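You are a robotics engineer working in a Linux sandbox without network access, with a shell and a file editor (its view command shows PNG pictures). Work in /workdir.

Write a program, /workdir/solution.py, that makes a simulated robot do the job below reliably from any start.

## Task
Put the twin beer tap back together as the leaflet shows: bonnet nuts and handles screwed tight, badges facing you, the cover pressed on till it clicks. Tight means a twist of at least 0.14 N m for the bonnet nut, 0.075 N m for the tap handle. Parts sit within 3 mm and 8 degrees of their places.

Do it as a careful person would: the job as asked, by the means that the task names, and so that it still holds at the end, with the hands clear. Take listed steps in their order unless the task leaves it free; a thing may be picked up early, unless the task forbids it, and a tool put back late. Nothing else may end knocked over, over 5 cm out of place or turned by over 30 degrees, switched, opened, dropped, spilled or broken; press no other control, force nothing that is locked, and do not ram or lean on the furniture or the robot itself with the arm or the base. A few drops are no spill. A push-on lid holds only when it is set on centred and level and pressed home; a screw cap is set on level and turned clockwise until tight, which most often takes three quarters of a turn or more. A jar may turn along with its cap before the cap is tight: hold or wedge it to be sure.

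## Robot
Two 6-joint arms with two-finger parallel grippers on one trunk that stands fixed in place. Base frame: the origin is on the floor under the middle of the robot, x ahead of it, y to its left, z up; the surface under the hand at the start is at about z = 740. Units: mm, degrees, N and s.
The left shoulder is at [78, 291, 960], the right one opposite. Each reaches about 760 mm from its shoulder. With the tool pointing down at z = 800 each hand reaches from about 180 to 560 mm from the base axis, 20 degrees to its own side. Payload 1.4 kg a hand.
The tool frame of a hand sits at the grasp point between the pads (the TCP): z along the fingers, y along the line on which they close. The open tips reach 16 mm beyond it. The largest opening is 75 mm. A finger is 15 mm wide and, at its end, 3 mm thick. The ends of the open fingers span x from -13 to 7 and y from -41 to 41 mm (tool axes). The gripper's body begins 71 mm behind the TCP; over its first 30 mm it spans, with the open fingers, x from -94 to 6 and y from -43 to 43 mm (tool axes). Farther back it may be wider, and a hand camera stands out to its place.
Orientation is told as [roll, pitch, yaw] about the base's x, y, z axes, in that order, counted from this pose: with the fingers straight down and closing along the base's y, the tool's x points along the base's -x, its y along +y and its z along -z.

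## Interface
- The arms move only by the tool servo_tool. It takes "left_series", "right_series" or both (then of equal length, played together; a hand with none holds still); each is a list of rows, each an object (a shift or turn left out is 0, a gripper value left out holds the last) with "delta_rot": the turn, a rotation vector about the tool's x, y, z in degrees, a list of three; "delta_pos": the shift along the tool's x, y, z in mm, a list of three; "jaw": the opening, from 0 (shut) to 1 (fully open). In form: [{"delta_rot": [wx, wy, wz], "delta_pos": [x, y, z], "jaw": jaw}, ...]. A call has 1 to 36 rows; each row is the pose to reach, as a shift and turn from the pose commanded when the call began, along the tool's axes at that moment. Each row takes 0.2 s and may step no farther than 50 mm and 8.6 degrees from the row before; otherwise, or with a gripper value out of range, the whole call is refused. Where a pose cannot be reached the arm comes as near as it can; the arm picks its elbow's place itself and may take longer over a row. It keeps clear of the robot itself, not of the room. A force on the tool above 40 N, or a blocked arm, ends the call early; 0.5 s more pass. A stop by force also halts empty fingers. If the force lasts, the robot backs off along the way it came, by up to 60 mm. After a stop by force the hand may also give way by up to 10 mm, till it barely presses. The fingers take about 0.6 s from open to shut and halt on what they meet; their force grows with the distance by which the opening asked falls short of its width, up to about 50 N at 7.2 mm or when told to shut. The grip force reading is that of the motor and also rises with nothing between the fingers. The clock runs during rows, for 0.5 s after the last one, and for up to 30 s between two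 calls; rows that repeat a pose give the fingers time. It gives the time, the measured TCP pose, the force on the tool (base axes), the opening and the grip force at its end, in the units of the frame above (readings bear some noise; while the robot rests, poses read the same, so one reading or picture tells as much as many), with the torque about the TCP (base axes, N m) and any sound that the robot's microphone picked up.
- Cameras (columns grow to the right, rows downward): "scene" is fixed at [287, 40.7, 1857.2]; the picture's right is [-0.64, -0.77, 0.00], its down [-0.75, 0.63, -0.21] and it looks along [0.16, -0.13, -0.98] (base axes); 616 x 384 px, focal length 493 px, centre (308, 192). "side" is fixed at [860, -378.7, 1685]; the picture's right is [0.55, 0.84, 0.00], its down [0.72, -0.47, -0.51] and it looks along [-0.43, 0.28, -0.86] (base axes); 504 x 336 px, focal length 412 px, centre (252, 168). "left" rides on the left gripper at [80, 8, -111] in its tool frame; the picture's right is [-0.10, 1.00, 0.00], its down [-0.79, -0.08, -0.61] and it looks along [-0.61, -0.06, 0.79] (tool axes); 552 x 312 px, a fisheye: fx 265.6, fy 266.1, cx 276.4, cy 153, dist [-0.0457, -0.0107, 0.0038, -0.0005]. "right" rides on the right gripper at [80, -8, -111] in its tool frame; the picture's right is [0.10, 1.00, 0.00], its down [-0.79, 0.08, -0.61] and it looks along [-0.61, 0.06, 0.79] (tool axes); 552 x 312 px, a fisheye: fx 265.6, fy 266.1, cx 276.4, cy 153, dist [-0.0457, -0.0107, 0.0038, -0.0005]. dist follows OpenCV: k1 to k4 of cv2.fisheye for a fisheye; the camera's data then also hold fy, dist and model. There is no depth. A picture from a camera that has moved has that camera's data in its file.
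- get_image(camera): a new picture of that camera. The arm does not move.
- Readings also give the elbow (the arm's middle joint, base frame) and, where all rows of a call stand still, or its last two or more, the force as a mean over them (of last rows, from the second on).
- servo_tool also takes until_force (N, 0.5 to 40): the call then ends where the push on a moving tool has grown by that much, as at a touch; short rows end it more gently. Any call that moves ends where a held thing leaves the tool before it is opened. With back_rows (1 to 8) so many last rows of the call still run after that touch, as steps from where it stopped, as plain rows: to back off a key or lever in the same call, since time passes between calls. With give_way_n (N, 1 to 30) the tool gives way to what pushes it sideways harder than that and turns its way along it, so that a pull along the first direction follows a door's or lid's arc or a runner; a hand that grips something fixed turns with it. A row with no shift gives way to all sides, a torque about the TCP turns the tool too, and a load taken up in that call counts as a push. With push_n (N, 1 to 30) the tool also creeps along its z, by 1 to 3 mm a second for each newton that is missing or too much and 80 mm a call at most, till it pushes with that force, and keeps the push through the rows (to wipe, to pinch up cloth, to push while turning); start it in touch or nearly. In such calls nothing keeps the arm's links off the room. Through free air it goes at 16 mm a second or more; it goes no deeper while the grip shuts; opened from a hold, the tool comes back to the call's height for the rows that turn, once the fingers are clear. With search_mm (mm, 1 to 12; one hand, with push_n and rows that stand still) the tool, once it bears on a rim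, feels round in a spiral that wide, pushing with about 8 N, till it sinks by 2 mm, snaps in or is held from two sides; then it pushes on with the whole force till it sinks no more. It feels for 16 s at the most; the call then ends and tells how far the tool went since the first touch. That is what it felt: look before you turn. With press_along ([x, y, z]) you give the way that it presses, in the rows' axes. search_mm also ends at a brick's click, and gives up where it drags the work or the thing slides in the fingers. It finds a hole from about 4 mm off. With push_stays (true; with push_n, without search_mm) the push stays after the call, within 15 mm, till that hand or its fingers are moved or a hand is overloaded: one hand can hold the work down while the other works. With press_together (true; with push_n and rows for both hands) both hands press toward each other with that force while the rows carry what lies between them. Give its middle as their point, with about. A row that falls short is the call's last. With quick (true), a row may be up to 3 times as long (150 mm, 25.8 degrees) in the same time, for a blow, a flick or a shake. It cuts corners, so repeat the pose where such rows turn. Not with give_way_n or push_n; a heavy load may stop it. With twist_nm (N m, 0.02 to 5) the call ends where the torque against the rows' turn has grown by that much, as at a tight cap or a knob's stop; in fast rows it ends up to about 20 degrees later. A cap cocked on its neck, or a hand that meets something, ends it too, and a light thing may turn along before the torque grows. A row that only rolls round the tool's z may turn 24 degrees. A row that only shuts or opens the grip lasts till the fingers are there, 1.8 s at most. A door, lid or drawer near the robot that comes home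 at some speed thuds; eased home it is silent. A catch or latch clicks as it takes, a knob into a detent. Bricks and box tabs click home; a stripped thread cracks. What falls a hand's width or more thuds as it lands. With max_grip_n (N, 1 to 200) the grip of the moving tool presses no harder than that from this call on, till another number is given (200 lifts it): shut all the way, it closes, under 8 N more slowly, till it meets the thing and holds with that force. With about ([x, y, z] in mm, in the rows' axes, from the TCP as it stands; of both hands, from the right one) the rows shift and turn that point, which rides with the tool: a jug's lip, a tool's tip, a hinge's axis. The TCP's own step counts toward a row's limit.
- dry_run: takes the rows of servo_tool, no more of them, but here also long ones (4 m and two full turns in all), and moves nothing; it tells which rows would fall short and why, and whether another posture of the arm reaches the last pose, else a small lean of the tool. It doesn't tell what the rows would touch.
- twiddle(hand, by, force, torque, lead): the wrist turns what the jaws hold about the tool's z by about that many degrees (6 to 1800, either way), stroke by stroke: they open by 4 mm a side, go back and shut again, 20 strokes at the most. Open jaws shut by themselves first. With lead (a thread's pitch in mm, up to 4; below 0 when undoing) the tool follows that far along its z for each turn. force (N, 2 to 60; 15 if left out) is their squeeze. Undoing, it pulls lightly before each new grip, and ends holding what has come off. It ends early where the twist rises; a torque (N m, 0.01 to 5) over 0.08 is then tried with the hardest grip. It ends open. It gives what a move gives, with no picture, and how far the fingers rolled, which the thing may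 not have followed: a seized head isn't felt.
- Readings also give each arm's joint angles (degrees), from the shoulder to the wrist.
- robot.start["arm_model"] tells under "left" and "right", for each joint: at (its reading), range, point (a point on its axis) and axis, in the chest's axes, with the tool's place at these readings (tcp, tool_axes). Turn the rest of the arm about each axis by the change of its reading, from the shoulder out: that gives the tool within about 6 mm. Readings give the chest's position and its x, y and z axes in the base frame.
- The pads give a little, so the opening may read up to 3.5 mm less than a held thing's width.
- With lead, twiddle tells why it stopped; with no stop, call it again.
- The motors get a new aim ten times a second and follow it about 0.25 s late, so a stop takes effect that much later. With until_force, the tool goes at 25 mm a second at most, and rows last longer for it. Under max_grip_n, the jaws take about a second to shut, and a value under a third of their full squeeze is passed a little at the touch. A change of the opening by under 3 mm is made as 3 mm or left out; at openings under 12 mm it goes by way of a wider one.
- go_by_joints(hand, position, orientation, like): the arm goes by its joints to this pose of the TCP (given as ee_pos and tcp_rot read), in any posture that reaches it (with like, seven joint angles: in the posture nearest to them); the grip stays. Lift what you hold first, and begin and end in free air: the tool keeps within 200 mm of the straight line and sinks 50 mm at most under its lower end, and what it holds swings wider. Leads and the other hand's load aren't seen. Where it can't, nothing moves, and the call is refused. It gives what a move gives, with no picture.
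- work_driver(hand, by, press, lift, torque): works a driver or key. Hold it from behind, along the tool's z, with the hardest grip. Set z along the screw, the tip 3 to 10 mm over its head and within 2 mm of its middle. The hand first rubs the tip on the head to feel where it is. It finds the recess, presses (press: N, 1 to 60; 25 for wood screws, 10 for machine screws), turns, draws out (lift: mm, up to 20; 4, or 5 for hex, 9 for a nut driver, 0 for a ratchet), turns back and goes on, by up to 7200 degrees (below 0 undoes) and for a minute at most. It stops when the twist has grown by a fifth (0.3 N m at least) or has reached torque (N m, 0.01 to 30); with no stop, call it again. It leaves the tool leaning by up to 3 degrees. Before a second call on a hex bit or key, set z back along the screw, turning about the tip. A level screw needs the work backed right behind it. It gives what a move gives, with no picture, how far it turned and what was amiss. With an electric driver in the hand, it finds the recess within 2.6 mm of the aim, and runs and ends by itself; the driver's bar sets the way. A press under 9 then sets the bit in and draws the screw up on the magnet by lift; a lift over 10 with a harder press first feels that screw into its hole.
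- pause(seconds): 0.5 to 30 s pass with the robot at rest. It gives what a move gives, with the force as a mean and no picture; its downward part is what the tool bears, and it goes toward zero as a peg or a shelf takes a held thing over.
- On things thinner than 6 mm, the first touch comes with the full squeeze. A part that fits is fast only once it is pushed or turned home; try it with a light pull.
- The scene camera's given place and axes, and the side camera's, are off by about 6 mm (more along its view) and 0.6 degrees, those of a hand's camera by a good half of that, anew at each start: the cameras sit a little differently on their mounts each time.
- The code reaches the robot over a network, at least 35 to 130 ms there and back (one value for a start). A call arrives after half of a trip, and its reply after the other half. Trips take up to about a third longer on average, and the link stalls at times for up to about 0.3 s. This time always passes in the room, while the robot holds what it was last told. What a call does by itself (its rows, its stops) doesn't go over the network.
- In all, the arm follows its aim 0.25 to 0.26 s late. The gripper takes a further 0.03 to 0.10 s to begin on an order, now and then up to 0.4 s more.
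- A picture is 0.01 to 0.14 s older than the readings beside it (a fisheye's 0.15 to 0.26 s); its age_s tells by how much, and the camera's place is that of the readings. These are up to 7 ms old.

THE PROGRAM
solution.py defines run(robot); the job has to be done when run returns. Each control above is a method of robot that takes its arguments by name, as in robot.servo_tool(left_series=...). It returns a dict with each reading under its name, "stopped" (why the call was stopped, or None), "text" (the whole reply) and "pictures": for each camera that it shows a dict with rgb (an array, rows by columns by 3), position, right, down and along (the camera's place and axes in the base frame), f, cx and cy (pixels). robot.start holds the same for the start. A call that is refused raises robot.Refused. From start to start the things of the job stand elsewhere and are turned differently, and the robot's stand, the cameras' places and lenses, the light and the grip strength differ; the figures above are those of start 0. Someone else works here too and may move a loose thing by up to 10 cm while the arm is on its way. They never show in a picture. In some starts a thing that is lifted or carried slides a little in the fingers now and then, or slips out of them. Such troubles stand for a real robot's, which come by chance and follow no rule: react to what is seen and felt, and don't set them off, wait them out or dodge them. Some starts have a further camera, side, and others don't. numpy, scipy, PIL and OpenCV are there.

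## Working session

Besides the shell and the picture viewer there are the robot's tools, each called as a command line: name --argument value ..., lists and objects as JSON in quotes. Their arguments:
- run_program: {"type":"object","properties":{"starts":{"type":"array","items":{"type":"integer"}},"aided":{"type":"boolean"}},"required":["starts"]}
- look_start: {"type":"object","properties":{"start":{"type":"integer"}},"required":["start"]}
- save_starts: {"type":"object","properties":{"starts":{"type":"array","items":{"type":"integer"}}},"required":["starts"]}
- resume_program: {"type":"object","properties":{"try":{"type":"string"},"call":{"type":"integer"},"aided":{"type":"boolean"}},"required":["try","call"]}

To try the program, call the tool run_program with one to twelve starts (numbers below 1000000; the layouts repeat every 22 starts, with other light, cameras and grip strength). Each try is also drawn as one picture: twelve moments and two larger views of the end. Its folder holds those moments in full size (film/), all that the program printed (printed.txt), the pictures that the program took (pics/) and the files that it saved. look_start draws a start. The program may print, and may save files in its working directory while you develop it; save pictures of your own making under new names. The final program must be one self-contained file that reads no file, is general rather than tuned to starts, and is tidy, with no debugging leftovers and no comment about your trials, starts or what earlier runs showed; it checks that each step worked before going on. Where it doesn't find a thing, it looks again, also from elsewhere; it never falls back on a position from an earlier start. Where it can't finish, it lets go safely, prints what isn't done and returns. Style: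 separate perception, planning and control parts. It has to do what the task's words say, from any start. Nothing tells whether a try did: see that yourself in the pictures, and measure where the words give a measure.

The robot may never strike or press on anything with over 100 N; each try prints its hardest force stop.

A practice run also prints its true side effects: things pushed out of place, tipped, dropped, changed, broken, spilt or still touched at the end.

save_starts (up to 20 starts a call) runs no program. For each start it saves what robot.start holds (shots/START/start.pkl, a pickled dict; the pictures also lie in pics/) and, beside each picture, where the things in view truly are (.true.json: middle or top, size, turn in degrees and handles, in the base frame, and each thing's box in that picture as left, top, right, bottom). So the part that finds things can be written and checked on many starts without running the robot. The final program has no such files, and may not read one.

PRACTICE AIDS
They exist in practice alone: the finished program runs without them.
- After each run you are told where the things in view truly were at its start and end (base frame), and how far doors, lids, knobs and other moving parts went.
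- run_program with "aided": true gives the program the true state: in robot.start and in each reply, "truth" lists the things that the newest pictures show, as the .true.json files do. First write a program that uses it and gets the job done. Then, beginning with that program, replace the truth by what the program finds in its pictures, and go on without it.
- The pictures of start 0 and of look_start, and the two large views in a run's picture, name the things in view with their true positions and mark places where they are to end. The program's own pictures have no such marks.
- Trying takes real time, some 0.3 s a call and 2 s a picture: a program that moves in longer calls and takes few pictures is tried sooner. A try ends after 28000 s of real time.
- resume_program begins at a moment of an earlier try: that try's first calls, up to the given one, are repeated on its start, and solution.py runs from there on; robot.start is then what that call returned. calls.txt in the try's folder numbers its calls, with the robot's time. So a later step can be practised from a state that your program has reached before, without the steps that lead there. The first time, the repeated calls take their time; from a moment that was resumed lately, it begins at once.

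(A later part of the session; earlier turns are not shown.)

```bash
cd /workdir; cat src/n_grasps.py src/p_arm.py
```

```text
# ----------------------------------------------------------------------------
# Planning: grasps
# ----------------------------------------------------------------------------

TIP_PINCH, DEEP_PINCH = np.array([1.5, 0.0, 11.8]), np.array([-1.0, 0.0, 8.0])
SHUT_TIPS = np.array([(x, y, FINGER_TIP) for x in (-4, 6) for y in (-3.3, 3.3)])


class Grasp:
    """The tool's pose in a part's frame, the width that the fingers meet, and how much worse than the best it is.

    The part's points `centred` come to lie midway between the fingers as they close.
    """

    def __init__(self, height, R, width, cost=0.0, pinch=TIP_PINCH, centred=((0, 0, -10), (0, 0, 10))):
        self.pose, self.width, self.cost = Pose((0, 0, height), R) @ Pose(-pinch), width, cost
        self.centred = np.array(centred) + UP * height


def grasps_of(kind, step=10):
    leans = np.arange(-130.0, 131, step)
    if kind is HANDLE:
        return [Grasp(height, leaning(0, lean), width, cost)
                for height, width, cost in ((11, 17, 0.0), (32, 18, 0.6), (50, 20.5, 0.9)) for lean in leans if abs(lean) > 45]
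    if kind is LEVER:
        return [Grasp(52, leaning(spin, lean), 8, lean / 60, DEEP_PINCH) for spin in range(0, 180, 10) for lean in range(0, 71, 10)]
    if kind is BADGE:
        rims = [Grasp(42, rx(roll) @ leaning(0, lean), 50, abs(roll) / 90 + abs(lean) / 90, DEEP_PINCH, (4 * EX, -4 * EX))
                for roll in range(-60, 61, 10) for lean in range(-10, 91, 10)]
        faces = [Grasp(42, rx(roll) @ leaning(spin, 0), 8, 0.6 + abs(roll) / 120, DEEP_PINCH, (9 * EY, -9 * EY, 9 * UP))
                 for roll in range(-90, 91, 10) for spin in (90, -90)]
        return rims + faces
    height, pinch = {COVER: (9.3, TIP_PINCH), SEAT_RING: (11, TIP_PINCH), FRICTION_RING: (8.3, TIP_PINCH), NUT: (21, DEEP_PINCH)}[kind]
    return [Grasp(height, leaning(0, lean), 2 * kind.radius, abs(lean) / 60, pinch) for lean in leans]


def spare_grasps_of(kind):
    """More grasps, good enough to move a part to a better spot: closer together, and also by its two ends."""
    if kind is HANDLE:
        return [Grasp(height, leaning(0, lean), 2 * kind.radius_at(height), abs(height - 50) / 60)
                for height in range(10, 80, 8) for lean in range(-145, 146, 5) if abs(lean) > 30]
    ends = [Grasp(kind.height / 2, rx(turn) @ TOOL_DOWN, kind.height, 0.0, TIP_PINCH + 0.4 * kind.radius * UP, 10 * circle(3))
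            for turn in (90, -90)]
    return ends + grasps_of(kind, 5)


def symmetries_of(kind, flips, step):
    """The changes of a part's pose that leave it as it is."""
    spins = [Pose(R=rz(spin)) for spin in range(0, 360, 360 if kind is BADGE else 180 if kind is LEVER else step)]
    return spins + [Pose((0, 0, kind.height), rx(180)) @ spin for spin in spins if kind.either_way and flips]


GRASPS = {kind: grasps_of(kind) for kind in LOOSE_KINDS + (LEVER, BADGE)}
HAND_CORNERS = np.array([(86, 0, -119), (-85, 45, -80), (-85, -45, -80), (0, 50, -75), (0, -50, -75), (-CRANK, 0, -HAND)])


def line_through(legs):
    """Some offsets along a way, closer together at its start."""
    shares = (0, 0.15, 0.35, 0.6, 1) if len(legs) == 1 else (0.5, 1)
    return [start + share * (end - start) for start, end in zip([0 * UP] + legs, legs) for share in shares]


class WaysOut:
    """The ways, each a list of offsets, on which a part can leave its place: straight up, or sideways first."""

    SHIFTS = np.concatenate([circle(12) * length for length in (20, 45, 80)])

    def __init__(self, part, room, rise, lying):
        self.part, self.room, self.rise, self.lying, self.known = part, room, rise, lying, {}

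    def gap(self, offset):
        return self.room.solids.distance(self.part.surface + offset).min()

    def free(self, legs):
        key = np.round(legs).tobytes()
            need = min(self.gap(3 * UP), 2.0) - 0.5
            self.known[key] = self.gap(legs[-1]) > 5 and all(self.gap(offset) > need for offset in line_through(legs) if offset[2] > 3)

    def toward(self, back, access):
        """Some ways with their costs, the best first. The last resort is the way by which the fingers came."""
        if not self.lying or self.free([self.rise * UP]):
            yield [self.rise * UP], 0.0
        if self.lying:
            if self.free([access]):
                yield [access], 0.5
            shifts = self.SHIFTS[np.argsort(np.linalg.norm(self.SHIFTS, axis=1) / 40 - 3 * unit(self.SHIFTS) @ back)]
            ways = ([lift * UP, shift + (lift + 0.1 * norm(shift)) * UP, shift + self.rise * UP] for shift in shifts for lift in (4, 12))
            yield from ((legs, 1.0) for legs in itertools.islice(filter(self.free, ways), 5))
            yield [access], 6.0


class Hold:
    """A hand at a part: the tool's pose, its way in with open fingers, its way out with the part, and how awkward it all is."""

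    def __init__(self, side, grasp, tool, access, opening, legs, cost):
        self.side, self.grasp, self.tool, self.access, self.opening = side, grasp, tool, access, opening
        self.legs, self.rise, self.cost = legs, legs[-1][2], cost


class Reach:
    """Rates the poses of one hand in a room."""

    def __init__(self, survey, side, room):
        self.survey, self.side, self.room, self.palm = survey, side, room, palm_balls(side)

    def posture(self, tool):
        """How awkward the arm is with the tool like this, leaving the fingers aside; infinite if it cannot be."""
        joints = self.survey.joints_for(self.side, tool)
        if joint_room(joints) < 4:
            return np.inf
        gap = self.room.gap(np.concatenate([placed(self.palm, tool), link_balls(joints, self.side)[1]]))
        if gap < 6:
            return np.inf
        return 5 / joint_room(joints) + 6 / gap + ((joints[4] - 90) / 70) ** 2 + (joints[5] / 130) ** 2

    def finger_gap(self, tool, opening):
        return self.room.gap(placed(finger_balls(opening), tool))

    def along(self, tool, legs, opening):
        """How awkward the arm gets when the tool goes by these offsets; infinite if something is in the way."""
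        line = [tool.shifted(offset) for offset in line_through(legs)]
        if any(self.finger_gap(pose, opening + 2) < 0.8 for pose in line):
            return np.inf
        return max(self.posture(line[-1]), self.posture(line[-2]))

    def blind(self, grasp, tool, offset):
        """Whether something stands between the hand's camera, this far from the grasp, and the foot of the part."""
        eye, foot = tool((80, 8 * sign_of(self.side), -111)) + offset, (tool @ grasp.pose.inv).p
        return self.room.solids.hide([foot + 45 * unit(eye - foot)], eye, shrink=-9.0)[0]

    def way_in(self, grasp, tool, length, slanting):
        """The offset from which open fingers come to a grasp without brushing the part, their opening, and the cost."""
        ways = [UP] + [unit(lift * UP - tool.axis) for lift in (0.4, 0.0) if slanting and tool.axis[2] < -0.2]
        for extra, way in zip((0.0, 0.5, 0.8), ways):
            sidelong = way @ tool.R[:, 1] if grasp.width else 0.0
            access = length * unit(way - sidelong * tool.R[:, 1] - abs(sidelong) * tool.axis)
            for opening, price in ((grasp.width + 14, 0.0), (grasp.width + 6, 1.0)) if grasp.width else ((0, 0.0),):
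                cost = self.along(tool, [access], opening)
                if cost < np.inf:
                    return access, opening, cost, extra + price + 2 * self.blind(grasp, tool, 0.35 * access)
        return None

    def hold(self, grasp, tool, ways, tilt=0.0):
        """The best Hold with this grasp, with room to tilt the part by so much; None if there is none."""
        cost = self.posture(tool)
        if tilt:
            cost = max(cost, self.posture(tool.shifted(10 * UP).turned(rotation(-1.3 * tilt * tool.R[:, 1]))))
        way_in = cost < np.inf and self.way_in(grasp, tool, ways.rise, ways.lying)
        if not way_in:
            return None
        access, opening, cost_in, extra = way_in
        for legs, price in ways.toward(-tool.axis, access) if grasp.width else [([access], 0.0)]:
            cost_out = cost_in if norm(legs[0] - access) < 2 else self.along(tool, legs, grasp.width)
            if cost_out < np.inf:
                return Hold(self.side, grasp, tool, access, opening, legs, max(cost, cost_in, cost_out) + extra + price)
        return None

    def holds(self, part, grasps, rise, lying, tilt=0.0, step=10):
        """For each of the grasps that works on this part, lying or to be placed, the best Hold."""
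        frames, found = [part.pose @ symmetry for symmetry in symmetries_of(part.kind, lying, step)], {}
        places, turns = np.array([frame.p for frame in frames]), np.array([frame.R for frame in frames])
        ways = WaysOut(part, self.room, rise, lying and not part.guided)
        for grasp in grasps:
            corners = places[:, None] + grasp.pose(HAND_CORNERS) @ turns.transpose(0, 2, 1)
            wrist = np.linalg.norm(corners[:, -1] - shoulder(self.side), axis=1)
            likely = np.flatnonzero((corners[..., 2].min(1) > TABLE + 22) & (wrist < 605))
            rated = sorted((self.posture(frames[k] @ grasp.pose), k) for k in likely)
            options = (self.hold(grasp, frames[k] @ grasp.pose, ways, tilt) for cost, k in rated if cost < np.inf)
            options = list(itertools.islice(filter(None, options), 4))
            if options:
                found[grasp] = min(options, key=cost_of)
        return found

    def leeway(self, tool):
        """By how much the arm, with its fingers shut, keeps within all its limits; negative if it does not."""
        joints = self.survey.joints_for(self.side, tool)
        if joints is None:
            return -norm(tool(HAND_CORNERS[-1]) - shoulder(self.side)) / 10
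        gap = self.room.gap(np.concatenate([placed(self.palm, tool), link_balls(joints, self.side)[1]]))
        return min(gap - 6, 2 * (joint_room(joints) - 4), 3 * (self.finger_gap(tool, 2) - 1))

    def touches(self, part):
        """Holds with the shut fingertips on top of a part, the best ones first."""
        kind, random = part.kind, np.random.default_rng(0)
        top = 1 / max(abs(part.pose.axis[2]) / (kind.height / 2), norm(part.pose.axis[:2]) / kind.radius_at(kind.height / 2))

        def grasp_with(turn, lean, roll):
            R = leaning(heading(part.middle - shoulder(self.side)) + turn, lean) @ rz(roll)
            lowness = np.exp(-SHUT_TIPS @ R[2] / 1.5)
            return Grasp(kind.height / 2, part.pose.R.T @ R, 0, pinch=lowness @ SHUT_TIPS / lowness.sum() - top * R[2])

        tries, rated = random.uniform([-90, -10, -160], [90, 75, 160], (1500, 3)), []
        for spread in (12, 6, 3, 0):
            rated += [(self.leeway(part.pose @ grasp_with(*angles).pose), angles) for angles in tries]
            rated.sort(key=first, reverse=True)
            tries = np.repeat([angles for _, angles in rated[:30]], 10, 0) + random.normal(0, spread, (300, 3))
        grasps, ways = [grasp_with(*angles) for leeway, angles in rated[::4] if leeway > 0], WaysOut(part, self.room, 45, True)
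        return sorted(filter(None, (self.hold(grasp, part.pose @ grasp.pose, ways) for grasp in grasps)), key=cost_of)

    def from_above(self, place, pinch, width, sweep):
        """The cost and pose of the best tool that has its point `pinch` at a place and can turn to and fro about it."""
        options = [(np.inf, None)]
        for lean, turn in itertools.product(range(0, 61, 5), range(-60, 61, 15)):
            tool = Pose(place, leaning(heading(place - shoulder(self.side)) + turn, lean)) @ Pose(-pinch)
            poses = [tool.turned(rz(a), place) for a in np.linspace(sweep / 2, -sweep / 2, 5 if sweep else 1)]
            cost = lean / 40
            for pose in poses + [poses[0].shifted(45 * UP)]:
                if cost < min(options, key=first)[0]:
                    cost = max(cost, lean / 40 + self.posture(pose)) if self.finger_gap(pose, width) > 0.8 else np.inf
            options.append((cost, tool))
        return min(options, key=first)


# ----------------------------------------------------------------------------
# Planning: routes of a part
# ----------------------------------------------------------------------------

class Route:
    """One move of a part, from one Hold to another. It is to "fit", to "rest" on the table, or to "drag" there."""

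    def __init__(self, cost=np.inf, pick=None, place=None, purpose="fit"):
        self.cost, self.pick, self.place, self.purpose = cost, pick, place, purpose


def cost_of(option):
    return option.cost


def cheapest(routes):
    return min(routes, key=cost_of, default=Route())


def pairs(picks, places, purpose):
    """The routes with those grasps that work at both ends."""
    return [Route(pick.cost + places[grasp].cost + grasp.cost * (purpose == "fit"), pick, places[grasp], purpose)
            for grasp, pick in picks.items() if grasp in places]


class Routes:
    """The ways to bring one part to its seat."""

    EASY, DEAD_END = 3.0, 12.0

    def __init__(self, survey, sides, room, part, side):
        self.survey, self.room, self.part, self.kind = survey, room, part, part.kind
        self.reaches = [Reach(survey, hand, room) for hand in sides]
        seat, rise = Part(part.kind, survey.pose("tap") @ seat_of(part.kind, side)), ENTRY_HEIGHTS[part.kind] - SEAT_HEIGHTS[part.kind]
        self.lift = max(45, rise + 15) if part.guided else 45
        self.fitting = [reach.holds(seat, GRASPS[part.kind], rise + 15, False, ENTRY_TILTS.get(part.kind, 0.0))
                        for reach in self.reaches]

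    def best(self, may_rest):
        """The part's next move: to its seat if that is easy, else to a spot from which it is easier."""
        direct = self.to_seat(self.part)
        if self.kind not in LOOSE_KINDS or direct.cost < (self.EASY if may_rest else np.inf):
            return direct
        route = self.to_table(GRASPS[self.kind], direct.cost - 1)
        if min(route.cost, direct.cost) == np.inf:
            route = self.to_table(spare_grasps_of(self.kind), np.inf, step=5)
            route = route if route.cost < np.inf else self.by_dragging()
        return route if route.cost < np.inf else direct

    def to_seat(self, part):
        return cheapest(route for reach, places in zip(self.reaches, self.fitting)
                        for route in pairs(reach.holds(part, places, self.lift, True), places, "fit"))

    def to_table(self, grasps, limit, step=10):
        """The best route to a free spot, and an attitude, from which the way to the seat costs less than `limit`."""
        routes = []
        for reach in self.reaches:
            picks = reach.holds(self.part, grasps, self.lift, True, step=step).values()
            picks = {pick.grasp: pick for pick in sorted(picks, key=lambda pick: pick.cost + pick.grasp.cost * (step < 10))[:30]}
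            for rank, spot in enumerate(free_spots(self.survey, self.room, self.kind, reach.side, 3) if picks else ()):
                for rest in rest_choices(self.part, spot):
                    route = cheapest(pairs(picks, reach.holds(rest, picks, 35, False), "rest"))
                    routes.append((route.cost + 0.3 * rank, route, rest))
        best = Route()
        for cost, route, rest in sorted(routes, key=first):
            if cost + 0.8 < best.cost:
                onward = min(self.to_seat(rest).cost, self.DEAD_END)
                route.cost = cost + 1.5 * onward if onward < limit else np.inf
                best = cheapest([best, route])
        return best

    def by_dragging(self):
        """The best route on which the fingertips drag the part to where it can be grasped, or else toward the hand."""
        part, routes = self.part, []
        surface = part.surface + 1.5 * UP
        touches = [reach.touches(part)[:80] for reach in self.reaches]
        for shift in np.concatenate([circle(12) * length for length in (40, 75, 110)]):
            shares = np.linspace(0.2, 1, 8)
            if min(self.room.solids.distance(surface + share * shift).min() for share in shares) < 0:
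                continue
            floor = self.survey.ground(np.array([part.middle, part.middle + shift]))
            end = Part(self.kind, part.pose.shifted(shift + (floor[1] - floor[0]) * UP))
            grasped = min((hold.cost for reach in self.reaches for hold in reach.holds(end, GRASPS[self.kind], 45, True).values()),
                          default=self.DEAD_END + min(norm(end.middle - shoulder(reach.side)) for reach in self.reaches) / 50)
            for reach, picks in zip(self.reaches, touches):
                for pick in picks:
                    place = reach.hold(pick.grasp, end.pose @ pick.grasp.pose, WaysOut(end, self.room, 45, True))
                    line = (pick.tool.toward(place.tool, share) for share in shares[::2]) if place else ()
                    if place and all(reach.posture(tool) < np.inf and reach.finger_gap(tool, 2) > 0.8 for tool in line):
                        routes.append(Route(max(pick.cost, place.cost) + grasped + norm(shift) / 100, pick, place, "drag"))
                        break
        return cheapest(routes)


def free_spots(survey, room, kind, hand, count=4):
    """Points on the bare table, with room round them, where this hand works at ease."""
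    points = survey.bare[survey.bare[:, 0] > 265]
    gaps = room.solids.distance(points + 3 * UP) - kind.height / 2
    offsets = points[:, :2] - shoulder(hand)[:2]
    costs = np.abs(np.linalg.norm(offsets, axis=1) - 370) / 100 + np.abs(points[:, 1]) / 600 + 60 / np.maximum(gaps, 1)
    costs[gaps < 25] = np.inf
    spots = []
    while len(spots) < count and costs.min(initial=np.inf) < np.inf:
        spots.append(points[np.argmin(costs)])
        costs[np.linalg.norm(points - spots[-1], axis=1) < 70] = np.inf
    return spots


def rest_choices(part, spot):
    """The part standing at a spot, lying there in any direction, or, if it is so now, upside down."""
    kind = part.kind
    lying = [Part(kind, Pose(spot + kind.radius * UP - R[:, 2] * kind.height / 2, R)) for R in frames_along(circle(12))]
    standing = Part(kind, Pose(spot))
    return [standing] * (kind is not HANDLE) + lying * (kind is not COVER) + [standing.flipped()] * (part.tilt > 135)


# ----------------------------------------------------------------------------
# Control: one arm
# ----------------------------------------------------------------------------

class Trouble(Exception):
    """A step did not work out."""


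class NoWay(Trouble):
    """No free path leads there; nothing has moved."""


class Astray(Trouble):
    """The part that was let go over its seat is not on it."""


class Hopeless(Trouble):
    """Another try would not help."""


class Arm:
    """Moves one arm to true poses, by way of the survey's estimate of its errors."""

    STIFFNESS = np.array([320.0, 320.0, 320.0, 18.0, 17.0, 17.0])

    def __init__(self, robot, side, survey):
        self.robot, self.side, self.survey = robot, side, survey
        self.read(robot.start)
        self.aim = self.reading
        self.load, self.lag = np.zeros((0, 4)), np.zeros(6)

    def read(self, reply):
        roll, pitch, yaw = reply[self.side + "_tcp_rot"]
        self.reply = reply
        self.reading = Pose(reply[self.side + "_ee_pos"], rz(yaw) @ ry(pitch) @ rx(roll) @ TOOL_DOWN)
        self.joints = inverse(self.reading, self.side)
        self.width = float(reply[self.side + "_grip_width"])
        self.force = np.array(reply[self.side + "_ft_force"], float)
        self.torque = np.array(reply[self.side + "_ft_torque"], float)
        self.survey.moved(self.side, self.joints)

    @property
    def pose(self):
        return self.survey.tool(self.side, self.joints)

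    def heard(self, sound):
        return any(sound in line for line in self.reply["text"].splitlines() if "heard" in line)

    def balls(self, joints=None, width=None):
        """Balls round the arm, the hand and its load when the joints read like this."""
        joints = self.joints if joints is None else joints
        hand = np.concatenate([finger_balls(self.width if width is None else width), palm_balls(self.side), self.load])
        return np.concatenate([placed(hand, self.survey.tool(self.side, joints)), link_balls(joints, self.side)[1]])

    def body(self):
        return np.concatenate([self.balls(), upper_arm_balls(self.joints, self.side)])

    def send(self, aims, opening=None, **options):
        """Runs through poses as the arm reads them; tells why it stopped early, if it did."""
        count = math.ceil(max(norm(aims[0].p - self.aim.p) / 45, norm(turn_of(aims[0].R @ self.aim.R.T)) / 8))
        aims = [self.aim.toward(aims[0], k / count) for k in range(1, count)] + list(aims)
        rows = [{"delta_pos": self.aim.inv(aim.p).tolist(), "delta_rot": turn_of(self.aim.R.T @ aim.R).tolist()}
                for aim in aims]
        if opening is not None:
            rows[0]["jaw"] = min(1.0, opening / 75.0)
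        self.read(self.robot.servo_tool(**{self.side + "_series": rows}, **options))
        stopped = self.reply["stopped"] or ("out of reach" if "out of reach" in self.reply["text"] else None)
        self.aim, self.lag = (self.reading, np.zeros(6)) if stopped else (aims[-1], self.lag)
        trace(self, aims, opening, options)  # DBG
        return stopped

    def travel(self, goal, room, opening=None):
        """Goes through free air to the pose where the joints read `goal`."""
        hand = np.concatenate([finger_balls(max(self.width, opening or 0)), palm_balls(self.side), self.load])

        def gap_at(joints):
            balls = np.concatenate([placed(hand, self.survey.tool(self.side, joints)), link_balls(joints, self.side)[1]])
            return min(room.gap(balls), (balls[:, 2] - balls[:, 3]).min() - TABLE - NUT.height + 10)

        corners = find_path(self.joints, goal, gap_at, self.side)
        if corners is None:
            raise NoWay("there is no free way for the %s hand" % self.side)
        aims, last = [], self.aim
        for a, b in zip(corners, corners[1:]):
            steps = [forward(joints, self.side) for joints in between(a, b, 5)]
            for pose, following in zip(steps, steps[1:] + [None]):
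                if following is None or norm(following.p - last.p) > 40 or norm(turn_of(following.R @ last.R.T)) > 7.5:
                    aims.append(last := pose)
        aims.append(last)
        for start in range(0, len(aims), 36):
            if self.send(aims[start:start + 36], opening):
                raise Trouble("the %s hand was stopped on its way" % self.side)
        self.lag = self.measured_lag()

    def joints_for(self, pose):
        joints = self.survey.joints_for(self.side, pose)
        if joint_room(joints) < -1:
            raise Trouble("the %s hand cannot reach that far" % self.side)
        return joints

    def aim_for(self, pose, push=None, point=None):
        """What to command so that the tool has this pose and, as its joints give, pushes so at a point."""
        joints = self.joints_for(pose)
        if push is not None:
            levers = jacobian(joints, self.side, pose.inv(point))[:3] * math.degrees(1e-3)
            joints = joints + np.degrees(levers.T @ push / self.STIFFNESS)
        return forward(joints - self.lag, self.side)

    def glide(self, pose, step=12.0, opening=None, **options):
        """Goes to a pose in a straight line, by `step` millimetres a row."""
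        goal = self.aim_for(pose)
        count = max(norm(goal.p - self.aim.p) / step, norm(turn_of(goal.R @ self.aim.R.T)) / 6, 1)
        count = min(math.ceil(count), 35)
        aims = [self.aim.toward(goal, (k + 1) / count) for k in range(count)]
        return self.send(aims + [goal], opening, **options)

    def measured_lag(self):
        return self.joints - inverse(self.aim, self.side)

    def move(self, pose, within=2.0, step=12.0):
        """Glides to a pose through free air and makes up for what the joints lag behind."""
        lag, miss = self.lag, np.inf
        for _ in range(3):
            stopped, before, miss = self.glide(pose, step), miss, norm(self.pose.p - pose.p)
            if stopped or miss > max(6.0, 0.7 * before):
                self.lag = lag
                self.glide(self.pose)
                raise Trouble("the %s hand met something" % self.side)
            self.lag = self.lag + (self.measured_lag() - self.lag) * (1.0 if miss > 5 else 0.5)
            if miss < within:
                break

    def grip(self, opening, force=200):
        self.send([self.aim] * 2, opening, max_grip_n=force)

    def back_off(self):
        """Lets go of whatever the fingers squeeze, and lifts a low hand a little."""
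        self.load = np.zeros((0, 4))
        if self.reply[self.side + "_finger_force"] > 5:
            self.grip(self.width + 12)
        higher = self.pose.shifted(25 * UP)
        if higher.p[2] < TABLE + 260 and joint_room(self.survey.joints_for(self.side, higher)) > 0:
            self.glide(higher)

    def picture(self):
        picture = Picture(self.side, self.robot.get_image(camera=self.side)["pictures"][self.side])
        picture.joints, picture.width = self.joints, self.width
        self.survey.mounts.setdefault(self.side, self.reading.inv @ picture.given)
        self.survey.place(picture)
        for s in (1, -1):
            corners = [corner for level in FINGER_LEVELS for corner in finger_corners(level, self.width, s)]
            picture.cover(picture.tool(corners), 3)
        picture.cover(picture.tool(grid(np.linspace(-94, 8, 5), np.linspace(-60, 60, 9), -62)), 3)
        return picture
```

```bash
cd /workdir; cat src/q_cell.py src/r_carry.py
```

```text
# ----------------------------------------------------------------------------
# Control: both arms in their surroundings, and looking round
# ----------------------------------------------------------------------------

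class Cell:
    """The two arms and what is known of the things round them."""

    def __init__(self, robot):
        self.robot, self.survey = robot, Survey()
        self.arms = {side: Arm(robot, side, self.survey) for side in SIDES}
        self.fixed_cameras = [name for name in robot.start.get("pictures", ["scene"]) if name not in SIDES]
        self.usable, self.pictures, self.parts, self.awkward = [], [], [], []

    def clutter(self, without=None):
        """The solids of the parts that are not on the tap."""
        return [solid for part in self.parts if part is not without and part.match > 0.55 for solid in part.solids()]

    def other(self, arm):
        return self.arms["left" if arm.side == "right" else "right"]

    def room(self, arm, without=None):
        return Room(self.survey.solids() + self.clutter(without), self.other(arm).body())

    def park(self, arm):
        goal = inverse(Pose((240, 290 * sign_of(arm.side), 1010), TOOL_DOWN), arm.side)
        if joint_way(arm.joints, goal) > 40:
            arm.travel(goal, self.room(arm))

    def picture(self, camera):
        """A new picture in which the robot's own parts are marked as hiding what lies behind them."""
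        if camera in SIDES:
            picture = self.arms[camera].picture()
        else:
            picture = Picture(camera, self.robot.get_image(camera=camera)["pictures"][camera])
            self.survey.place(picture)
        for side in SIDES:
            if side != camera:
                picture.cover_balls(self.arms[side].body())
        return picture

    def view(self, arm, target, turn, lean, distance, blockers=None):
        """Brings a hand's camera to bear on a point and takes a picture; None if the hand cannot go there."""
        yaw = heading(target - shoulder(arm.side)) + turn
        tool = view_pose(self.survey.mounts[arm.side], target, yaw, lean, distance)
        joints = self.survey.joints_for(arm.side, tool)
        if joint_room(joints) < 3 or blockers and blockers.hide([target + 3 * UP], tool(self.survey.mounts[arm.side].p))[0]:
            return None
        room = self.room(arm)
        if room.gap(arm.balls(joints)) < 20:
            return None
        try:
            arm.travel(joints, room)
        except NoWay:
            return None
        return self.picture(arm.side)

    def find_tap(self):
        survey = self.survey
        for arm in self.arms.values():
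            self.park(arm)
        self.pictures = [self.picture(camera) for camera in self.fixed_cameras + list(SIDES)]
        fixed = self.pictures[:-2]
        if not (survey.find_tap(fixed[:1]) or survey.find_tap(self.pictures)):
            raise Trouble("the tap is not in sight")
        for picture in fixed:
            survey.align([picture])
            survey.improve(picture)
        survey.find_others(self.pictures)
        self.stock_boards()

    def stock_boards(self):
        self.parts = [Part(kind, self.survey.pose(side + " board") @ racked(kind, side), guided=True)
                      for side in SIDES for kind in (LEVER, BADGE) if side + " board" in self.survey.known]

    def calibrate(self, arm):
        """Learns how this arm's readings err, by looking at its fingers and at the tap from several places."""
        survey, tap = self.survey, self.survey.pose("tap")
        shots = []
        for opening in (24, 75):
            arm.grip(opening)
            shots.append((arm.picture(), arm.width))
        survey.mounts[arm.side], fit = find_mount(shots, survey.mounts[arm.side])
        dbg("mount", arm.side, survey.mounts[arm.side].p, fit)  # DBG
        body, board = tap((-40, 0, 60)), tap((-90, 270 * sign_of(arm.side), 0))
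        pictures = []
        for target, turn, lean, distance in ((board, 0, 10, 330), (body, 0, 20, 330), (body, 30, 30, 300), (body, -30, 35, 280),
                                             (body, 0, 45, 260), (body, 0, 10, 260), (board, 0, 35, 250)):
            views = (self.view(arm, target, turn, lean, distance + extra) for extra in (0, 60, 120, 180))
            pictures += itertools.islice(filter(None, views), 1)
        if len(pictures) >= 3 and survey.align(pictures[:4]) > 0.5:
            self.usable.append(arm)
            for picture in pictures:
                survey.improve(picture)
            self.pictures += pictures
        self.park(arm)

    def look_round(self):
        """Finds the tap, calibrates the arms that can reach it, and then finds the boards exactly."""
        survey = self.survey
        self.find_tap()
        for arm in self.arms.values():
            if norm((survey.pose("tap")((NECK_X, 0, 0)) - shoulder(arm.side))[:2]) < 740:
                self.calibrate(arm)
        if not self.usable:
            raise Trouble("neither hand's camera could be matched with the tap")
        blind = [side for side in SIDES if self.arms[side] not in self.usable]
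        self.pictures = [picture for picture in self.pictures if picture.name not in blind]
        for picture in self.pictures:
            survey.place(picture)
        survey.find_others([picture for k, picture in enumerate(self.pictures) if k % 2 or picture.name not in SIDES])
        for picture in self.pictures:
            survey.improve(picture, survey.known)
        for picture in self.pictures:
            survey.place(picture)
        self.stock_boards()
        self.take_stock(self.pictures, LOOSE_KINDS)
        self.pictures = []

    def sights(self, pictures):
        hulls = [hull for part in self.parts if part.kind not in LOOSE_KINDS for hull in part.hulls()]
        return [Sight(picture, self.survey, hulls) for picture in pictures]

    def take_stock(self, pictures, kinds, limit=10):
        """Adds the likely places of parts of these kinds to the list."""
        for found in find_parts(self.sights(pictures), self.survey, kinds, limit):
            if not any(part.kind is found.kind and overlap(part, found) for part in self.parts):
                self.parts.append(found)
        dbg("stock", [(p.kind.name[:4], *p.middle.astype(int).tolist(), round(float(p.match), 2)) for p in self.parts])  # DBG

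    def close_views(self, part):
        """Pictures of a part from two sides, taken by the nearest hand."""
        arm = min(self.usable, key=lambda arm: norm(part.middle - shoulder(arm.side)))
        self.park(self.other(arm))
        others = [other for other in self.parts if other.match > 0.7 and not overlap(other, part)]
        blockers, pictures = Solids(self.survey.solids() + [solid for other in others for solid in other.solids()]), []
        for turns in ((-20, -40, 0, -60), (25, 45, 10, 65)):
            for distance, lean, turn in itertools.product((220, 290, 380), (20, 30, 10, 40, 50, 0), turns):
                picture = self.view(arm, part.middle, turn, lean, distance, blockers)
                if picture:
                    self.survey.improve(picture, self.survey.known, self.clutter())
                    pictures.append(picture)
                    break
        return pictures

    def inspect(self, guess):
        """Looks closely at a guess; gives the part as it truly lies, or None, and the pictures."""
        pictures = self.close_views(guess)
        if guess.kind not in LOOSE_KINDS:
            return guess, pictures
        guess.match = 0.0
        if not pictures:
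            return None, pictures
        sights = self.sights(pictures)
        part = measure_part(guess.kind, guess.middle, sights, self.survey)
        dbg("inspect", part.kind.name, part.middle, part.tilt, part.match)  # DBG
        if part.match < 0.62:
            return None, pictures
        for k, other in enumerate(self.parts):
            near = norm(other.middle - part.middle) < 70 + other.kind.height / 2
            if near and other.kind in LOOSE_KINDS and other.match > 0.45:
                self.parts[k] = other = measure_part(other.kind, other.middle, sights, self.survey)
                if overlap(other, part) and other.kind is not part.kind and other.match > part.match + 0.03:
                    return None, pictures
        self.parts = [other for other in self.parts if other is not guess and not overlap(other, part)] + [part]
        return part, pictures

    def search(self, kind, places):
        """Looks for parts of one kind anew, with the fixed cameras and with the hands' cameras turned on these places."""
        pictures = []
        for place in places:
            arm = min(self.usable, key=lambda arm: norm(place - shoulder(arm.side)))
            self.park(self.other(arm))
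            for turn in (-25, 25):
                views = (self.view(arm, place, turn, lean, distance) for distance in (300, 370, 450) for lean in (10, 20, 0, 35))
                pictures += itertools.islice(filter(None, views), 1)
        for arm in self.arms.values():
            self.park(arm)
        pictures += [self.picture(camera) for camera in self.fixed_cameras]
        for picture in pictures:
            self.survey.improve(picture, self.survey.known, self.clutter())
        self.take_stock(pictures, [kind])

    def find(self, kind, side, wanted, lost_at=None):
        """A part for the seat on this side, of which `wanted` are still loose, with close pictures of it."""
        tap = self.survey.pose("tap")
        rounds = [[], [tap((-170, y, 0)) for y in (250, 0, -250)], [tap((60, y, 0)) for y in (330, 110, -110, -330)],
                  [tap((x, y, 0)) for x in (-280, -40) for y in (450, 150, -150, -450)]]
        if lost_at is not None:
            rounds[0] = [lost_at * [1, 1, 0] + TABLE * UP]
        for number, places in enumerate(rounds):
            if places:
                if number % 3 == 0:
                    self.parts = [part for part in self.parts if part.match > 0]
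                self.search(kind, places)
            for _ in range(4):
                guesses = sorted((part for part in self.parts if part.kind is kind and part.match > 0.4),
                                 key=lambda part: -part.match)
                guesses = [guess for guess in guesses[:wanted] if guess.match > guesses[0].match - 0.25]
                if guesses:
                    part, pictures = self.inspect(min(guesses, key=lambda guess: (
                        sum(norm(guess.middle - place) < 15 for place in self.awkward), -tap.inv(guess.middle)[1] * sign_of(side))))
                    if part:
                        return part, pictures
        raise Hopeless("no %s could be found" % kind.name)


# ----------------------------------------------------------------------------
# Control: taking a part, carrying it and setting it in place
# ----------------------------------------------------------------------------

DRAG_PUSH = 5.0


class Carry:
    """One part on its way, from the grasp to the release. Heights are those of its foot over its place."""

    FEELING = [(0, 0), (0, 0), (1.2, 0), (-1.2, 0), (0, 1), (0, -1), (2.4, 0), (-2.4, 0), (1.2, 1), (-1.2, -1),
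               (1.2, -1), (-1.2, 1), (3.6, 0), (-3.6, 0)]

    def __init__(self, cell, part, route, fussy):
        self.cell, self.survey, self.arm = cell, cell.survey, cell.arms[route.pick.side]
        self.least_fit = 0.46 if fussy and part.kind is not LEVER else 0.4
        self.part, self.kind, self.pick, self.place = part, part.kind, route.pick, route.place
        self.target = self.survey.pose("tap").inv @ self.place.tool @ self.place.grasp.pose.inv
        self.lever, self.follow = None, 0.0

    @property
    def pose(self):
        return self.survey.pose("part")

    @property
    def holding(self):
        return self.survey.holder is not None and self.arm.width > self.pick.grasp.width - 4.5

    def look(self, fresh=False, unseen=0.0):
        """Takes a picture and fits the part and the fixed things to it; gives the part's fit, or `unseen`."""
        survey, picture, clutter = self.survey, self.cell.picture(self.arm.side), self.cell.clutter(self.part)
        if not survey.holder:
            fits = survey.improve(picture, survey.known + ["part"], clutter)
        elif self.holding:
            fits = {"part": survey.check_hold(picture, fresh), **survey.improve(picture, survey.known, clutter)}
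        else:
            raise Trouble("the %s slipped out of the fingers" % self.kind.name)
        snap(picture, self.survey, fits, self.kind)  # DBG
        rep(self)  # DBG
        return fits.get("part", unseen)

    def approach(self, pictures):
        """Brings the open fingers round the part, checking on the way that it is still there."""
        arm, survey, pick, part = self.arm, self.survey, self.pick, self.part
        frame = pick.tool @ pick.grasp.pose.inv
        if part.kind not in LOOSE_KINDS:
            survey.follow(part.kind.shape, frame, [2, 2, 0.5, 2, 2, 2])
        else:
            survey.follow(part.kind.shape, frame, [3, 3, 0.4, 1, 1, 6] if part.still else [3, 3, 2, 5, 5, 5])
        for picture in pictures:
            survey.improve(picture, ["part"], self.cell.clutter(part))
        self.cell.park(self.cell.other(arm))
        arm.travel(arm.joints_for(pick.tool.shifted(pick.access)), self.cell.room(arm), pick.opening)
        for share in (1.0, 0.4):
            arm.move((self.pose @ pick.grasp.pose).shifted(share * pick.access), within=3)
            if self.look(unseen=1.0) < self.least_fit:
                raise Trouble("the %s is no longer where it was" % part.kind.name)
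        tool = self.pose @ pick.grasp.pose
        arm.move(tool.shifted(0.1 * pick.access), within=1.0)
        arm.move(tool, within=1.2, step=3)
        return tool

    def drag(self, pictures):
        """Presses the shut fingertips on the part and draws it over the table; gives the place where it should be now."""
        arm, shift = self.arm, self.place.tool.p - self.pick.tool.p
        tool, tip = self.approach(pictures), SHUT_TIPS.mean(0)
        line = [tool.shifted(share * shift) for share in (0, 0, *np.linspace(0, 1, 30), 1)]
        arm.send([arm.aim_for(pose, -DRAG_PUSH * UP, pose(tip)) for pose in line])
        arm.glide(line[-1].shifted(self.place.access))
        self.survey.strained(arm.side, 1)
        self.part.match = 0.5
        return self.pose.shifted(shift)

    def take(self, pictures):
        arm, survey, grasp, kind = self.arm, self.survey, self.pick.grasp, self.kind
        tool = self.approach(pictures)
        arm.grip(0)
        dbg("gripped", arm.width, grasp.width)  # DBG
        if not -3.0 < arm.width - grasp.width < 2.5:
            arm.grip(self.pick.opening)
            arm.glide(tool.shifted(self.pick.access))
            raise Trouble("the fingers missed the %s" % kind.name)
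        self.cell.parts.remove(self.part)
        survey.hand_over(arm.side)
        survey.loosen_grip([1, 3, 1, 5, 4, 4] if kind is BADGE else [0.5, 3, 0.5, 3, 1, 3])
        survey.observe(lambda x: nudged_pose(survey.part_pose, survey.state("part", x))(grasp.centred)[:, 1],
                       [0.3] * len(grasp.centred))
        heights = np.linspace(0, kind.height, 5)
        arm.load = placed(np.array([(0, 0, z, kind.radius + 1) for z in heights]), survey.held)
        for offset in self.pick.legs:
            arm.glide(tool.shifted(offset))
        if self.look(fresh=True) < self.least_fit - 0.05:
            raise Trouble("the %s lies askew in the fingers" % kind.name)

    def tool_for(self, pose):
        """The pose of the tool that gives the held part this one."""
        held = self.survey.held
        if self.kind not in LOOSE_KINDS:
            return pose @ held.inv
        R = swing(self.place.tool.R @ held.axis, pose.axis) @ self.place.tool.R
        return Pose(pose.p - R @ held.p, R)

    @property
    def seat(self):
        return self.survey.pose("tap") @ self.target

    @property
    def height(self):
        return self.pose.p[2] - self.seat.p[2]

    def station(self, height, ahead=0.0, tilt=0.0, across=0.0):
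        """The part's pose near its place; `ahead` is away from the hand's camera, and a tilt lowers the near edge."""
        onward = unit((self.place.tool.axis - self.place.tool.R[:, 0]) * [1, 1, 0])
        sideways = cross(UP, onward)
        shift = height * UP + ahead * onward + across * sideways
        if self.follow:
            shift[:2] += self.follow * (self.survey.pose(self.lever)((0, 0, LEVER.height)) - self.seat.p)[:2]
        return self.seat.shifted(shift).turned(rotation(-tilt * sideways))

    def bring(self):
        self.arm.travel(self.arm.joints_for(self.tool_for(self.station(self.place.rise))), self.cell.room(self.arm))
        self.look()

    def hover(self, *station, within=1.2):
        """Holds the part at a station in free air, looking until the pictures agree."""
        for _ in range(3):
            self.arm.move(self.tool_for(self.station(*station)))
            self.look()
            if norm((self.pose.p - self.station(*station).p) * [1, 1, 0.4]) < within:
                break

    def stroke(self, keys):
        """Runs through (rows, pose of the part, downward push) in one go, and looks where the part has got to."""
        aims = [self.arm.aim]
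        for rows, pose, push in keys:
            start, goal = aims[-1], self.arm.aim_for(self.tool_for(pose), -push * UP, pose.p)
            aims += [start.toward(goal, (k + 1) / rows) for k in range(rows)]
        self.arm.send(aims[1:])
        self.survey.strained(self.arm.side, 2)
        self.look()

    def drag_in(self, edge, tilt, lead, across, sway=3.0):
        """Sets the part down tilted and a little too far, and drags it back, swaying, till its low edge is caught."""
        self.hover(edge + 5, lead, tilt, across, within=2.0)
        keys = [(4, self.station(edge - 3, lead, tilt, across), 0.0)]
        for k, share in enumerate(np.minimum(np.arange(1, 9) / 6, 1)):
            keys.append((2, self.station(edge - 3 - share, lead - (lead + 2.5) * share, tilt, sway * (-1) ** k), 3 * share))
        for k, share in enumerate(np.linspace(1, 0, 7)):
            keys.append((2, self.station(edge - 4, -2.5 * share, tilt * max(0, 1.2 * share - 0.2), sway * share * (-1) ** k), 3.0))
        self.stroke(keys)

    def work_down(self, height, sway=2.0, rows=24, ahead=0.0, across=0.0):
        """Lowers the part to this height while circling, so that it finds its way past edges."""
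        start, keys = self.height, []
        for k in range(1, rows + 1):
            x, y, _ = circle(6)[k % 6] * sway * min(1.0, (rows - k) / 6)
            keys.append((1, self.station(start + (height - start) * min(1.0, 1.5 * k / rows), ahead + x, 0, across + y), 0.0))
        self.stroke(keys)

    def pass_edge(self, edge):
        """Gets the part's foot past an edge at this height, feeling for the way in ever farther from the likely place."""
        tilt = ENTRY_TILTS.get(self.kind)
        for ahead, across in self.FEELING:
            dbg("TRY edge", self.kind.name, ahead, across)  # DBG
            if tilt:
                self.drag_in(edge, tilt, 2.5 + ahead, across)
            else:
                self.hover(edge + 3, ahead, 0, across, within=1.0)
                self.work_down(edge - 5, 1.5, 18, ahead, across)
            if edge - 2.3 < self.height < edge - 0.8 or tilt and edge > 8 and self.height > edge - 2.3:
                self.work_down(max(edge - 7, -1), 1.5, 18)
            if self.height < edge - 2.3:
                return
            self.arm.glide(self.tool_for(self.station(edge + 8, ahead, 0, across)), step=3)
            self.survey.strained(self.arm.side, 1)
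        raise Trouble("the %s does not go into its place" % self.kind.name)

    def lower(self, height, slack):
        """Works the part down till it is within `slack` of this height, or will go no farther."""
        for deeper, sway in ((1, 2), (4, 3), (7, 3), (7, 4)):
            dbg("TRY lower", self.kind.name, height, deeper)  # DBG
            self.work_down(height - deeper, sway)
            if self.height < height + slack:
                break

    def insert(self, side):
        """Sets the part on its seat, or on the start of its thread."""
        kind, survey = self.kind, self.survey
        edge = ENTRY_HEIGHTS[kind] - SEAT_HEIGHTS[kind]
        if kind in (FRICTION_RING, NUT, HANDLE):
            self.lever, self.follow = side + " lever", 0.5 if kind is NUT else 1.0
        if kind is NUT:
            self.hover(edge - kind.height + 7)
            self.lower(edge - kind.height - 4, 3.0)
            self.follow = 0.0
            self.hover(THREAD_LENGTH + 6)
            self.lower(THREAD_LENGTH - 2, 3.0)
        else:
            self.pass_edge(edge)
            self.follow = 0.0
            if kind not in (COVER, SEAT_RING):
                self.lower({HANDLE: THREAD_LENGTH, FRICTION_RING: 2.0}.get(kind, 0.0), 2.5)

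    def set_down(self):
        """Lowers the part on to the table."""
        self.hover(6.0, within=2.5)
        self.arm.glide(self.tool_for(self.station(0.5)), step=3)

    def lay_down(self):
        """Takes the part to a free spot on the table, or back, in the attitude in which it was found; gives that place."""
        arm, held, room = self.arm, self.survey.held, self.cell.room(self.arm)
        if norm((self.pose.p - self.seat.p)[:2]) < 30:
            arm.glide(arm.pose.shifted(UP * max(0.0, self.place.rise - self.height)))
        reach, options = Reach(self.survey, arm.side, room), [(6.0, self.pick.tool.shifted(2 * UP))]
        for spot, turn in itertools.product(free_spots(self.survey, room, self.kind, arm.side), range(0, 360, 20)):
            R = rz(turn) @ self.pick.tool.R
            lowest = (held(np.concatenate(self.kind.shape.hulls)) @ R.T)[:, 2].min()
            tool = Pose(spot + UP * max(2 - lowest, FINGER_TIP + 3), R)
            options.append((reach.along(tool, [45 * UP], arm.width + 12) + reach.posture(tool), tool))
        for cost, tool in sorted(options, key=first)[:8]:
            if cost < np.inf:
                with suppress(Trouble):
                    arm.travel(arm.joints_for(tool.shifted(45 * UP)), room)
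                    arm.glide(tool, step=6)
                    break
            if not self.holding:
                break
        return self.pose.p

    def release(self):
        """Opens the fingers and draws the hand away."""
        arm, tool = self.arm, self.arm.pose
        self.survey.hand_over(None)
        arm.grip(self.place.opening)
        arm.load = np.zeros((0, 4))
        upright_handle = self.kind is HANDLE and self.pose.axis[2] > 0.7
        arm.glide(tool.shifted(-50 * tool.axis if upright_handle else self.place.access))
        self.survey.strained(arm.side, 1)
        self.survey.loosen("part", [1, 1, 1.5, 3, 3, 3])
```

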